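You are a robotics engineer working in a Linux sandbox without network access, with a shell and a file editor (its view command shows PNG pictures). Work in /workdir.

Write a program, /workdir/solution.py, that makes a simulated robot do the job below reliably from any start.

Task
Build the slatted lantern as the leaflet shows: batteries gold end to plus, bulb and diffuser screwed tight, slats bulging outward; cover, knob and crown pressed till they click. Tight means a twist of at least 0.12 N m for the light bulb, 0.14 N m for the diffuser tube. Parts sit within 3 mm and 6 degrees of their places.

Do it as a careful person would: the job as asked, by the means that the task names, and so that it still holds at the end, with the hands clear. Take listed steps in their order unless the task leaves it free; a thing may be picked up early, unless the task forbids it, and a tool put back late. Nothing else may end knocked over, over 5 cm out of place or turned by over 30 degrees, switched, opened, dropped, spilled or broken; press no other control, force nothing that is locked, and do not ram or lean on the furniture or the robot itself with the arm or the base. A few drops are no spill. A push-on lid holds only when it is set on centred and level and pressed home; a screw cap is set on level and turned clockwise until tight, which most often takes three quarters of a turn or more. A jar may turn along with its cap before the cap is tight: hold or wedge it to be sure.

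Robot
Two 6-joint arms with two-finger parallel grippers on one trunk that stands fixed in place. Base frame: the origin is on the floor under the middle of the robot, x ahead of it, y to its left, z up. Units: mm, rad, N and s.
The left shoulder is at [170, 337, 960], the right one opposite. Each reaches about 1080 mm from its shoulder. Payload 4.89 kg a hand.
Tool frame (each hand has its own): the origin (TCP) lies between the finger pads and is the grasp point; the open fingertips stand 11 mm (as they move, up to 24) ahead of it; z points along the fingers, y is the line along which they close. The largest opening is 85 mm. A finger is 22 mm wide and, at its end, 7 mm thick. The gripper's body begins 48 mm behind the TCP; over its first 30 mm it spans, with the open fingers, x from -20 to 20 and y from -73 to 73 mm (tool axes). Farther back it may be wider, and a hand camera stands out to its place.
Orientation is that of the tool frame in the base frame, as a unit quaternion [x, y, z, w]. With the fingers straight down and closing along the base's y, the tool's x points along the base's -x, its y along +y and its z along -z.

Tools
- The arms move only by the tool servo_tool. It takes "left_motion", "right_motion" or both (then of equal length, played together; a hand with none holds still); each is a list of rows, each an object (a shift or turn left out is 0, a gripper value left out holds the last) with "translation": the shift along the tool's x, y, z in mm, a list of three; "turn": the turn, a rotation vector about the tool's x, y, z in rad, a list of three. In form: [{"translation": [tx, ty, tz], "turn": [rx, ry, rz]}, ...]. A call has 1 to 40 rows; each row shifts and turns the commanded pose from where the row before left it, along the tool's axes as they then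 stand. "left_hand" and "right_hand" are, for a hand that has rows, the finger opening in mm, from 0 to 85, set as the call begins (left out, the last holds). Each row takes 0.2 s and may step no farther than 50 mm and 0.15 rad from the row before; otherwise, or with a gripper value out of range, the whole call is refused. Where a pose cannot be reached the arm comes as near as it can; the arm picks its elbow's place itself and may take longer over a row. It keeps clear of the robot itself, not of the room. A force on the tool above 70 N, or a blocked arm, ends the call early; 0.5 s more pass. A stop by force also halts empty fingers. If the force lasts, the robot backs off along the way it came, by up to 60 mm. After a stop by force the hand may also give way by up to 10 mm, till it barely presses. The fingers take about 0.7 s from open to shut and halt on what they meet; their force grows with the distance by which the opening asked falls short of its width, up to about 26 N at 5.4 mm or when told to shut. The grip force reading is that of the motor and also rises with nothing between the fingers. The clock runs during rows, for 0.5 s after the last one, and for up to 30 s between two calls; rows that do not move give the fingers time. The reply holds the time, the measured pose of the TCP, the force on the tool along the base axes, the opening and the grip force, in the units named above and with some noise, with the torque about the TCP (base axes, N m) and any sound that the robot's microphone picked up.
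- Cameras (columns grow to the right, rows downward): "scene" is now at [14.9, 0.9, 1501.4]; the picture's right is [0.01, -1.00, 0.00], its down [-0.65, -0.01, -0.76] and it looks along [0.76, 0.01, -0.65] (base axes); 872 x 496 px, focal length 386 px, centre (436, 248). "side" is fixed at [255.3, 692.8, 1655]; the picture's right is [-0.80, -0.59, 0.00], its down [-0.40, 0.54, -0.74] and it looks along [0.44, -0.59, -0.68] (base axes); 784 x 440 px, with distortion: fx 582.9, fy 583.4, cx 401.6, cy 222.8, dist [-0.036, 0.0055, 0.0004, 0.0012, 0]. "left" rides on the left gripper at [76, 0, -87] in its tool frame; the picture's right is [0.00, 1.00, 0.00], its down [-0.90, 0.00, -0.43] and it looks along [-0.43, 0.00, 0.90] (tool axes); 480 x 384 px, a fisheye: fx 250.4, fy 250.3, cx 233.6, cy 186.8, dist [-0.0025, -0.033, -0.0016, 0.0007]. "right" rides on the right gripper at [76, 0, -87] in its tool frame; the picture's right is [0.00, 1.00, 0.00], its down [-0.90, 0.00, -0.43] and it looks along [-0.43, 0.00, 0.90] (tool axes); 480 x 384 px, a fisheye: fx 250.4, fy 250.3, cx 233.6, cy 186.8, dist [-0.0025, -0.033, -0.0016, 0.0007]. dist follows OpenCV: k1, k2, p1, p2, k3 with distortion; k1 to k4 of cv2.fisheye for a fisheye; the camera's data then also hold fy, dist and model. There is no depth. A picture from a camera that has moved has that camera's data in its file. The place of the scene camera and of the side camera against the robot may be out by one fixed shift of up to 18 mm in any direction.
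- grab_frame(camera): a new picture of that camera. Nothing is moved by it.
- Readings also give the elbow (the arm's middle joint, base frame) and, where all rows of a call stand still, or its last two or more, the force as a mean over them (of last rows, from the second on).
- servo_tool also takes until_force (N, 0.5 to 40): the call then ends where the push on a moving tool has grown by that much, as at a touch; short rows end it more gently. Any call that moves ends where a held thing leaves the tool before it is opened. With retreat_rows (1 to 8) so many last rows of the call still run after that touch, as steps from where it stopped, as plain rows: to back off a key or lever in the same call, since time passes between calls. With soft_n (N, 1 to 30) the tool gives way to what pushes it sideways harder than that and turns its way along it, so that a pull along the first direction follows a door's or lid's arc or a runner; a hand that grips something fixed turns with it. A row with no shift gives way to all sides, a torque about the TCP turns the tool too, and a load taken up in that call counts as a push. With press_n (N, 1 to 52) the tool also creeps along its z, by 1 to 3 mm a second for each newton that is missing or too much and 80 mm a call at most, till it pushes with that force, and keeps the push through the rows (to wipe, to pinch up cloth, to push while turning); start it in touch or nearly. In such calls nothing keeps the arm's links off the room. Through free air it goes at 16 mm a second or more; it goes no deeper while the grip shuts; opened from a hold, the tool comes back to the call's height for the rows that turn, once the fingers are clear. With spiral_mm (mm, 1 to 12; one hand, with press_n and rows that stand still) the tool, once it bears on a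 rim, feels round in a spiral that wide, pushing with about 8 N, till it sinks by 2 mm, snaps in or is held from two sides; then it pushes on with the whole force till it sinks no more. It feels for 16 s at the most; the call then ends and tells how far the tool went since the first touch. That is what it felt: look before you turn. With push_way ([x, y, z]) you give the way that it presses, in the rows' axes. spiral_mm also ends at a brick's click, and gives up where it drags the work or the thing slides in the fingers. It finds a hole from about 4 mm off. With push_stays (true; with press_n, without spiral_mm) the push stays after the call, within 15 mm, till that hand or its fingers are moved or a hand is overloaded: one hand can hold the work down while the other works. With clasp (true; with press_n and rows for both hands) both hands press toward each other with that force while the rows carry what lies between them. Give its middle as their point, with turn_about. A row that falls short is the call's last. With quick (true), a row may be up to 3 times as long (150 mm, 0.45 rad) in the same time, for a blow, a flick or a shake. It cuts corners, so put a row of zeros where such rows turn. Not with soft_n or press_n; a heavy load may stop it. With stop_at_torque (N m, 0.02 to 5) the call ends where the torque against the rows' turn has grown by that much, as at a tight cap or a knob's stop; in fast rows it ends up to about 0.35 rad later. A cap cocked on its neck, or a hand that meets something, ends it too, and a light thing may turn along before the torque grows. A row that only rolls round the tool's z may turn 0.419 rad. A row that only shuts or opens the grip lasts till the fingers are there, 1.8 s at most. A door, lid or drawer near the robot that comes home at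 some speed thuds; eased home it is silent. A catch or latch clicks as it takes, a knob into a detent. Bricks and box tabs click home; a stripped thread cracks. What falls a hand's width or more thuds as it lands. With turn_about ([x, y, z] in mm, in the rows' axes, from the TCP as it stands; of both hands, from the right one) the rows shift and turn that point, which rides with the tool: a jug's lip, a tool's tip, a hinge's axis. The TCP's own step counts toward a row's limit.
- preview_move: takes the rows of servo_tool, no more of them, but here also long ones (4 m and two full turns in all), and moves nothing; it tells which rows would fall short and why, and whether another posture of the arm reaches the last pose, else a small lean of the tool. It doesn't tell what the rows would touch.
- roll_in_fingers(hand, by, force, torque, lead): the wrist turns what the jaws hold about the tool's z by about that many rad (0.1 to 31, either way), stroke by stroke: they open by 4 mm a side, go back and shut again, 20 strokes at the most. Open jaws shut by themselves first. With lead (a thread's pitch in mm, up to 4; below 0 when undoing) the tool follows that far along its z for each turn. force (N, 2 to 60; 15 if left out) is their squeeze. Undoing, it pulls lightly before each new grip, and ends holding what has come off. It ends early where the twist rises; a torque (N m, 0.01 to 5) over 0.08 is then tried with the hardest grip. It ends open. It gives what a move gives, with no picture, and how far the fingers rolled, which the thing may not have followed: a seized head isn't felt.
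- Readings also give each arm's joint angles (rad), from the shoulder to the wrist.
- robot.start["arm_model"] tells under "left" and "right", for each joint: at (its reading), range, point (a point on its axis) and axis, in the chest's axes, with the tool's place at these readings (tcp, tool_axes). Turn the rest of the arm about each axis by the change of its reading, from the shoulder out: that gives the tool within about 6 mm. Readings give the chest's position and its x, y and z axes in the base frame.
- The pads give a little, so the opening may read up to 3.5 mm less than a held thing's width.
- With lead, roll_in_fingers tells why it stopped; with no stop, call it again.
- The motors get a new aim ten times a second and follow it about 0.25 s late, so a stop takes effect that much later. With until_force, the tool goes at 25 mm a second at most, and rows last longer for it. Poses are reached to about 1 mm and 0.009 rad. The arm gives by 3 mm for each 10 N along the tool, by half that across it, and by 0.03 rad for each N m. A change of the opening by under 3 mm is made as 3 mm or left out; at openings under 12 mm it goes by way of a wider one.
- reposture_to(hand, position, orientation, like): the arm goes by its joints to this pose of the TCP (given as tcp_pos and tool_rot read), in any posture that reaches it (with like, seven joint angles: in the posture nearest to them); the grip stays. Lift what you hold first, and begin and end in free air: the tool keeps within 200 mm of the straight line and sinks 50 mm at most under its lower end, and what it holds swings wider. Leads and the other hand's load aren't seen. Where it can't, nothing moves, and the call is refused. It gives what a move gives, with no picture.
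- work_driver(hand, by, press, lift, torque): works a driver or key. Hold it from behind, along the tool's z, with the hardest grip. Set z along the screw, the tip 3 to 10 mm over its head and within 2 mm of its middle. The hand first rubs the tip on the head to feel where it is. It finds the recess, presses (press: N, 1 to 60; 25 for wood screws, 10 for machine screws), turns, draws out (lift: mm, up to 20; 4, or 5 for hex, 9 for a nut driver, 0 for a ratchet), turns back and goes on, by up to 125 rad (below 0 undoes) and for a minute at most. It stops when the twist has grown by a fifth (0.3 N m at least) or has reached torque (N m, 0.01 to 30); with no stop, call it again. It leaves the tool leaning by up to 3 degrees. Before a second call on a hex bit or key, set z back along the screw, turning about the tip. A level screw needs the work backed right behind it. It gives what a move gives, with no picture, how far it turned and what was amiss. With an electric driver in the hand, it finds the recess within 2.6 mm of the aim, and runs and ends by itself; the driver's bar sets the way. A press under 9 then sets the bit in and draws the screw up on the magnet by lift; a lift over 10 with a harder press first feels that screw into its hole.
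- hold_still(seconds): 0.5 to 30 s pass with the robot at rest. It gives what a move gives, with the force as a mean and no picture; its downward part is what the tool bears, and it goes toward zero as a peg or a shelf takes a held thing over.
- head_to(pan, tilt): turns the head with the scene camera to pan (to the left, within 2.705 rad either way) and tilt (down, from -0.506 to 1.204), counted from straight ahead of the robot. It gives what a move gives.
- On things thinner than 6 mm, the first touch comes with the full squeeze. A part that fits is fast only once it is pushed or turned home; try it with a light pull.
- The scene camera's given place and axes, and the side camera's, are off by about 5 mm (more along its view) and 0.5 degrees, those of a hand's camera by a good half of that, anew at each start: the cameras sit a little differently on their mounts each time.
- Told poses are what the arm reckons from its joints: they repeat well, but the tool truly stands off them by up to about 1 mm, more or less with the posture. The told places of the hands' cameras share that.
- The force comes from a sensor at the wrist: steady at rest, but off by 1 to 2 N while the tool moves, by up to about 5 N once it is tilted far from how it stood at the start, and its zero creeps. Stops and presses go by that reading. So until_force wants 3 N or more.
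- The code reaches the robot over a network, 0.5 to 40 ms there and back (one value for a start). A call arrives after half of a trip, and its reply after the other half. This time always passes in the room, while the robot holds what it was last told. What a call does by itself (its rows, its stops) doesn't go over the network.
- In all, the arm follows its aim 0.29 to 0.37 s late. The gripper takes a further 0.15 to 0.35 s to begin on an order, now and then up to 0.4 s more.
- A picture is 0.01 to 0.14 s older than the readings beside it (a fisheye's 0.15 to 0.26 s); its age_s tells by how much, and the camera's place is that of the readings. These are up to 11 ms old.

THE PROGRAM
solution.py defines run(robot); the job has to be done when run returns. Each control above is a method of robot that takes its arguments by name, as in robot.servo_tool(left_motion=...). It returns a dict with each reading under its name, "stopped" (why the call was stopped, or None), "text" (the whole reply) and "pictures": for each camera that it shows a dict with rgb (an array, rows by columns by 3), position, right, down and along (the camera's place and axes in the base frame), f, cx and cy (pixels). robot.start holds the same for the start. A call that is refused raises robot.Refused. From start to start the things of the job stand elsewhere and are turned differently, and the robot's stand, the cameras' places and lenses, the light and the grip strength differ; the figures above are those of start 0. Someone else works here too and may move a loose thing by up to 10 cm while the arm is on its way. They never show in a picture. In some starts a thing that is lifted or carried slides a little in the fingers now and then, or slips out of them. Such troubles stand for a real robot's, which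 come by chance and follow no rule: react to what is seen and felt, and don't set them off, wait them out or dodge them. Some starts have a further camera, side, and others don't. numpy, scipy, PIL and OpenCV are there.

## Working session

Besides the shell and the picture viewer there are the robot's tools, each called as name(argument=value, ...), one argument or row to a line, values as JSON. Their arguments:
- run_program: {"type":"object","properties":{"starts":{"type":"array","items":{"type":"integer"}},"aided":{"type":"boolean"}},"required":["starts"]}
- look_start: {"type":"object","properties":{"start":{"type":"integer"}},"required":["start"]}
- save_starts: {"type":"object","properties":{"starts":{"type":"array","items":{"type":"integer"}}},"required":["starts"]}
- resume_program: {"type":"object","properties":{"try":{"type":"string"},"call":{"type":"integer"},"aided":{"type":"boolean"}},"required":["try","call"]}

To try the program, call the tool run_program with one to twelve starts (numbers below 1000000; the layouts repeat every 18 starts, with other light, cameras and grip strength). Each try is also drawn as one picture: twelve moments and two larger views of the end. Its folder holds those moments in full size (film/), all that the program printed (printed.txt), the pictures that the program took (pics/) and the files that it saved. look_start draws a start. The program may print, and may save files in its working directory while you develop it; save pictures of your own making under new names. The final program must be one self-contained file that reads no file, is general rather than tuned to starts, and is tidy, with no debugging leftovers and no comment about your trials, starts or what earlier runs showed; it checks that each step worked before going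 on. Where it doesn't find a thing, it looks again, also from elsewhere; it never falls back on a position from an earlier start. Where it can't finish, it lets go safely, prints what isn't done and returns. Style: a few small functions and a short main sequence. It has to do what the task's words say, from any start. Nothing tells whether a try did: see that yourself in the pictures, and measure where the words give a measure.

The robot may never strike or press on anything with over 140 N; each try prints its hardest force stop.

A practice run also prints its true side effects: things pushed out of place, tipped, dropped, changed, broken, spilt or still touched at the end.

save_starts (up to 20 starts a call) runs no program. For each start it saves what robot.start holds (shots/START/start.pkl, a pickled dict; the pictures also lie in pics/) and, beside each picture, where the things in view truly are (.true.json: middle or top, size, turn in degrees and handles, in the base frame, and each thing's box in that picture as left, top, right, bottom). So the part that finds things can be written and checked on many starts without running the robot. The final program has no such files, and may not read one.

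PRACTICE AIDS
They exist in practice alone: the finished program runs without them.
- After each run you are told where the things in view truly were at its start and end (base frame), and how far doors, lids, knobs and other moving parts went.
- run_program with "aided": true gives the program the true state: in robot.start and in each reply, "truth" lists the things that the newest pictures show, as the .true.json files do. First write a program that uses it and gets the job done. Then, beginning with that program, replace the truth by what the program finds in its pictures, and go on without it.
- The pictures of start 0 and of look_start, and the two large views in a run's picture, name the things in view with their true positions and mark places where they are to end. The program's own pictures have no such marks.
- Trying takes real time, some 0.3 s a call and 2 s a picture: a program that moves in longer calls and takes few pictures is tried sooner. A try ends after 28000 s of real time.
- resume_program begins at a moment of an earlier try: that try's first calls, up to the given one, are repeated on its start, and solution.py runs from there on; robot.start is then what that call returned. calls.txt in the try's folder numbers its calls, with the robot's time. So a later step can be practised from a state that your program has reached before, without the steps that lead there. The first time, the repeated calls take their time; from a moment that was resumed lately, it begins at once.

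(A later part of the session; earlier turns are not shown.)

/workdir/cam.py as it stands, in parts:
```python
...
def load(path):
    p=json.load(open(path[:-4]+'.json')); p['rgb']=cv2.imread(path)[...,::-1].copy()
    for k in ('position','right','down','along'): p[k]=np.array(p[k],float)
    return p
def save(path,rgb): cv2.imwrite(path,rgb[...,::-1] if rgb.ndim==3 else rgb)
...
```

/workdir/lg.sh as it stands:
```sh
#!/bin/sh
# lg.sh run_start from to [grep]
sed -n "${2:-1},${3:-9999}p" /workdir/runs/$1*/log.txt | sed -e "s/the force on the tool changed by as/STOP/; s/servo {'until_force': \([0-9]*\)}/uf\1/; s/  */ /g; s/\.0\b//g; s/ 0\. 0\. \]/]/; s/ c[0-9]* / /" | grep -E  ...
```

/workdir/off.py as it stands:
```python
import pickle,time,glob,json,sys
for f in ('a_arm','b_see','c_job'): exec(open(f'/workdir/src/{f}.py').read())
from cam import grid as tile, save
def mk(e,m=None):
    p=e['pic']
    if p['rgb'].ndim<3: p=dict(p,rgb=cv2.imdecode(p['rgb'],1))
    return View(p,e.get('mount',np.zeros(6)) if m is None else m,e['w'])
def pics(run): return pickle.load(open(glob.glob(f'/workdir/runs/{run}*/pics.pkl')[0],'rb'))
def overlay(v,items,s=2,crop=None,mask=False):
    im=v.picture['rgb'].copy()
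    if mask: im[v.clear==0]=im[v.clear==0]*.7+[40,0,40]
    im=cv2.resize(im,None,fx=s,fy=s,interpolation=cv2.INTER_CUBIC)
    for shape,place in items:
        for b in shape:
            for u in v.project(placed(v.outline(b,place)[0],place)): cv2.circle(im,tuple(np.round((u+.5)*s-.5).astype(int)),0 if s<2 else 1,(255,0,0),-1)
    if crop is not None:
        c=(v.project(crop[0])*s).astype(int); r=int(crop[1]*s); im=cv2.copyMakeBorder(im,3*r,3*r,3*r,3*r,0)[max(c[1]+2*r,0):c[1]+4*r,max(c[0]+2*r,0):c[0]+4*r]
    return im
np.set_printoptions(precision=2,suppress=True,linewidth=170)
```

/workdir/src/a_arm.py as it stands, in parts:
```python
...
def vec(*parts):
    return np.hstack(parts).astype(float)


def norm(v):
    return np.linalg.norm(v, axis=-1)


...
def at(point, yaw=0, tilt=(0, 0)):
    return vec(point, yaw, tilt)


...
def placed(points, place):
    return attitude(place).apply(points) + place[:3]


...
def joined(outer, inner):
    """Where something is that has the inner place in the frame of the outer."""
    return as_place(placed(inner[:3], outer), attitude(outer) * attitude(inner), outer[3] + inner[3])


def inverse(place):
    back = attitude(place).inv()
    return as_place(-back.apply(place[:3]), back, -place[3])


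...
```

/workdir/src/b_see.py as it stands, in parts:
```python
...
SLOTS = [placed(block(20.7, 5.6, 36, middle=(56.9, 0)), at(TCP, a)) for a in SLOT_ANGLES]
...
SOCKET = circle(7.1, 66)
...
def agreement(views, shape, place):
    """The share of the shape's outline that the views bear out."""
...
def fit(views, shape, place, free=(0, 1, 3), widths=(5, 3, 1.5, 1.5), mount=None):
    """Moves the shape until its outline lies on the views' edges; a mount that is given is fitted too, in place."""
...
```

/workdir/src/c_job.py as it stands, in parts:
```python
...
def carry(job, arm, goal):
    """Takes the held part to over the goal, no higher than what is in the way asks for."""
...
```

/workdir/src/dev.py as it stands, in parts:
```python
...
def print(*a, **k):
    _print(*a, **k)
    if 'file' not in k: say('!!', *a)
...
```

```bash
cd /workdir && cat > ev.py <<'EOF'
from off import *
# real in-hand slides (by truth) and loose things that moved
for d in sorted(glob.glob(f'runs/{sys.argv[1]}_start*'),key=lambda d:int(d.split('start')[1])):
    P=pickle.load(open(d+'/pics.pkl','rb')); out=[]; ref=None; prev=None
    for k,e in enumerate(P):
        if e['held']:
            name=e['held'][0]; T=[t for t in e['truth'] if name in t['name'].split()[-1]]
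            if T:
                t=min(T,key=lambda t:norm(vec(t['centre'])-joined(e['place'],at((0,0,-58 if name=='slat' else -20)))[:3]))
                h=placed(vec(t['centre']),inverse(e['place']))
                if e['caller']=='pick': ref=h
                elif norm(h-ref)>2.6: out.append(f'p{k} slide {name} {(h-ref).round(1)} t{t["tilt"]}'); ref=h
        elif e['truth']:
            if prev is not None:
                for t in e['truth']:
                    same=[u for u in prev if u['name']==t['name']]
                    near=min([norm(vec(u['centre'])-t['centre']) for u in same] or [0])
                    base=[u for u in e['truth']+prev if 'base' in u['name']][0]
                    if near>6 and (norm(vec(base['centre'][:2])-t['centre'][:2])>125) and len(same)>=sum(u['name']==t['name'] for u in e['truth']): out.append(f'p{k} moved {t["name"].split()[-1]} {near:.0f} -> {t["centre"]} y{t["yaw"]:.0f} t{t["tilt"]}')
            prev=e['truth']+[u for u in prev or [] if u['name'] not in [t['name'] for t in e['truth']]]
    print(d.split('_')[1],'; '.join(out)[:420])
EOF
python3 ev.py 015; python3 -c "
import pickle
P=pickle.load(open('/workdir/runs/015_start4/pics.pkl','rb'))
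print(sorted(set(t['name'] for e in P for t in e['truth'])))"
```

```text
start0 p28 moved battery 79 -> [777.0, -236.0, 751.0] y-91 t36
start2 p84 moved slat 14 -> [675.0, 338.0, 815.0] y174 t4; p84 moved slat 15 -> [661.0, 208.0, 815.0] y174 t5; p87 slide slat [ -0.9  -0.4 -12.9] t1; p89 moved slat 140 -> [820.0, 113.0, 761.0] y-112 t110; p89 moved slat 18 -> [767.0, 262.0, 815.0] y173 t5; p89 moved slat 19 -> [673.0, 319.0, 815.0] y173 t5; p89 moved slat 9 -> [667.0, 275.0, 815.0] y173 t5; p89 moved slat 21 -> [656.0, 188.0, 815.0] y173 t5; p107 moved sla
start4 
start6 p73 moved slat 6 -> [910.0, 335.0, 815.0] y175 t3; p78 moved slat 7 -> [907.0, 295.0, 815.0] y176 t2; p78 moved slat 6 -> [897.0, 163.0, 816.0] y176 t2; p78 moved slat 12 -> [810.0, 347.0, 815.0] y176 t3; p78 moved slat 8 -> [808.0, 304.0, 815.0] y176 t3; p83 moved slat 11 -> [802.0, 218.0, 815.0] y176 t2; p88 moved slat 12 -> [811.0, 339.0, 815.0] y175 t3; p88 moved slat 11 -> [808.0, 297.0, 816.0] y175 t2; p93 move
start7 
start8 
start9 p67 moved slat 6 -> [876.0, 320.0, 815.0] y-180 t3; p67 moved slat 164 -> [822.0, -152.0, 755.0] y-175 t97; p72 moved slat 11 -> [875.0, 217.0, 816.0] y180 t2; p72 moved slat 18 -> [875.0, 302.0, 815.0] y180 t5; p72 moved slat 14 -> [875.0, 171.0, 815.0] y180 t3; p72 moved slat 9 -> [876.0, 263.0, 815.0] y180 t0; p72 moved slat 8 -> [776.0, 346.0, 815.0] y180 t5; p72 moved slat 9 -> [775.0, 214.0, 815.0] y180 t5; p83
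start10 p43 moved ring 67 -> [846.0, -170.0, 750.0] y-91 t0; p72 slide slat [ 0.5 -0.4 -2.9] t1; p97 slide slat [ 0.3  0.5 -5.4] t1; p99 moved slat 137 -> [925.0, 91.0, 762.0] y113 t106; p107 slide slat [-0.3 -0.  -4.2] t1
start11 p31 moved knob 29 -> [615.0, -155.0, 752.0] y-90 t0; p91 slide slat [ 0.7 -0.  -4.3] t2
start12 
start13 p37 moved knob 31 -> [772.0, -252.0, 752.0] y-92 t0
start14 
['battery cover', 'dark slat', 'dimmer knob', 'lantern base', 'lantern battery', 'pale slat', 'reflector ring']
```

```bash
cd /workdir
sed -i 's#/workdir/runs/$1\*/log.txt#/workdir/runs/$1/log.txt#' lg.sh
for s in 7 13; do ./lg.sh 015_start$s 1 999 'base|roll|torque|DONE fit_(bulb|tube|ring)' | grep -A11 'DONE fit_ring' | sed "s/{'hand.*}//" | cut -c1-125; done; ./lg.sh 015_start6 | grep -B16 'did not click' | cut -c1-130
```

```text
[412s p46] DONE fit_ring
[433s p50] base [785.9 61.99] 0.0294 0.94 
[441s p51] base [785.96 61.94] 0.03 0.94 
[531s p51] roll_  [786.1 61.5 849.3] F [-0.6 -0.5 0.7] Tz 0.01 w 49.2 the twist at the wrist rose to 
[534s p51] servo {'stop_at_torque': 0.195} [786.1 61.5 849.5] F [-0.7 -0.4 0.2] Tz -0.2 w 34.6 the torque grew by the amount 
[548s p51] DONE fit_bulb
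[578s p55] base [785.58 61.74] 0.0021 0.92 
[586s p56] base [785.58 61.95] 0.0019 0.95 
[668s p56] roll_  [787.3 62.2 891.1] F [-0.3 -0.2 0.2] Tz 0.02 w 69.3 the twist at the wrist rose to th
[671s p56] servo {'stop_at_torque': 0.195} [787.3 62.2 891.3] F [-1. -0.1 -0.3] Tz -0.23 w 55.1 the torque grew by the amount
[688s p56] DONE fit_tube
[720s p60] base [787.3 62.84] -0.2573 0.94 
[434s p59] DONE fit_ring
[459s p63] base [757.95 -38.37] 0.0077 0.95 
[466s p64] base [758.06 -38.21] 0.0074 0.93 
[555s p64] roll_  [757.2 -36.8 845.4] F [ 0.5 0.1 -0.1] Tz 0.04 w 50.7 the twist at the wrist rose to
[558s p64] servo {'stop_at_torque': 0.195} [757.2 -36.8 845.6] F [ 0.1 0. -0.4] Tz -0.17 w 34.4 the torque grew by the amount
[570s p64] DONE fit_bulb
[598s p68] base [757.8 -37.72] -0.1182 0.94 
[601s p69] base [757.34 -37.43] -0.1205 0.90 
[682s p69] roll_  [757.3 -36.6 891.2] F [ 0.1 0.2 -0.4] Tz 0.04 w 69.9 the twist at the wrist rose to t
[685s p69] servo {'stop_at_torque': 0.195} [757.3 -36.6 891.3] F [-0.2 0.4 0.5] Tz -0.19 w 55.5 the torque grew by the amount
[700s p69] DONE fit_tube
[735s p73] base [760.32 -35.81] -0.3719 0.93 
[1175s p125] base [784.62 5.85] -0.2436 0.80 
[1190s p125] sunk 17.2
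[1193s p125] DONE fit_slat dark 3.141592653589793
[1210s p127] part crown [ 944.83 -335.33 743.96] 0.88 
[1221s p128] in hand crown 0 a0.84 None 
[1228s p129] in hand crown 0.1 a0.74 None 
[1228s p129] base [785.14 4.63] -0.2385 0.74 
[1236s p130] in hand crown 0.1 a0.73 None 
[1236s p130] base [786.73 5.64] -0.2249 0.78 
[1241s p130] uf5 [787. 6. 944.8] F [-0.4 0.2 -0.6] Tz 0.01 w 29.9 STOP 
[1255s p130] uf16 [787.7 6.6 963.9] F [0.2 0. 0.5] Tz 0 w 0 STOP 
[1256s p130] pressed 16 off 6.6
[1268s p130] uf26 [787.2 5.5 963.5] F [-0.7 -0.5 2.2] Tz 0.02 w 0 STOP 
[1269s p130] pressed 26 off 6.2
[1277s p130] uf38 [787.7 6.1 963.4] F [-1.1 -0.5 2.3] Tz 0 w 0 STOP 
[1278s p130] pressed 38 off 6.1
[1278s p130] !! fit_crown: the crown did not click
```

```bash
cd /workdir && cat > t8.py <<'EOF'
from off import *
ims=[]
for run,ks in (('015_start14',(2,4,6)),('015_start6',(20,130)),('015_start13',(25,))):
    P=pics(run)
    for k in ks:
        v=mk(P[k]); ims.append(v.picture['rgb'])
save('v/a.png',tile(ims,3))
P=pics('015_start14'); V=[mk(e) for e in P[2:7]]; b=P[2]['base']; print(b)
m=np.zeros(6); p=fit(V,SLOTS,b,widths=(8,5)); p=fit(V,SLOTS+[SOCKET],p,(0,1,2,3),(6,4,2,1.5,1.5),m); print(p,m,[round(agreement([v],SLOTS,p),2) for v in V])
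for run,k in (('015_start6',20),('015_start13',25),('015_start2',32)):
    P=pics(run); print([[t['centre'] for t in P[j]['truth'] if t['name']=='lantern battery'] for j in (19,k)])
EOF
python3 t8.py
```

```text
[818.86  37.27 740.     0.01   0.     0.  ]
[821.09  37.91 737.16   0.     0.     0.  ] [-1.29 -0.1  -1.9  -0.    0.    0.01] [np.float64(0.95), np.float64(0.3), np.float64(0.96), np.float64(0.32), np.float64(0.3)]
[[[829.0, -364.0, 751.0], [779.0, -364.0, 751.0]], [[829.0, -364.0, 751.0], [779.0, -364.0, 751.0]]]
[[[830.0, -408.0, 751.0], [780.0, -408.0, 751.0]], [[830.0, -408.0, 751.0], [826.0, -7.0, 768.0]]]
[[[679.0, -364.0, 751.0], [629.0, -364.0, 751.0]], [[672.0, 20.0, 768.0], [629.0, -364.0, 751.0]]]
```

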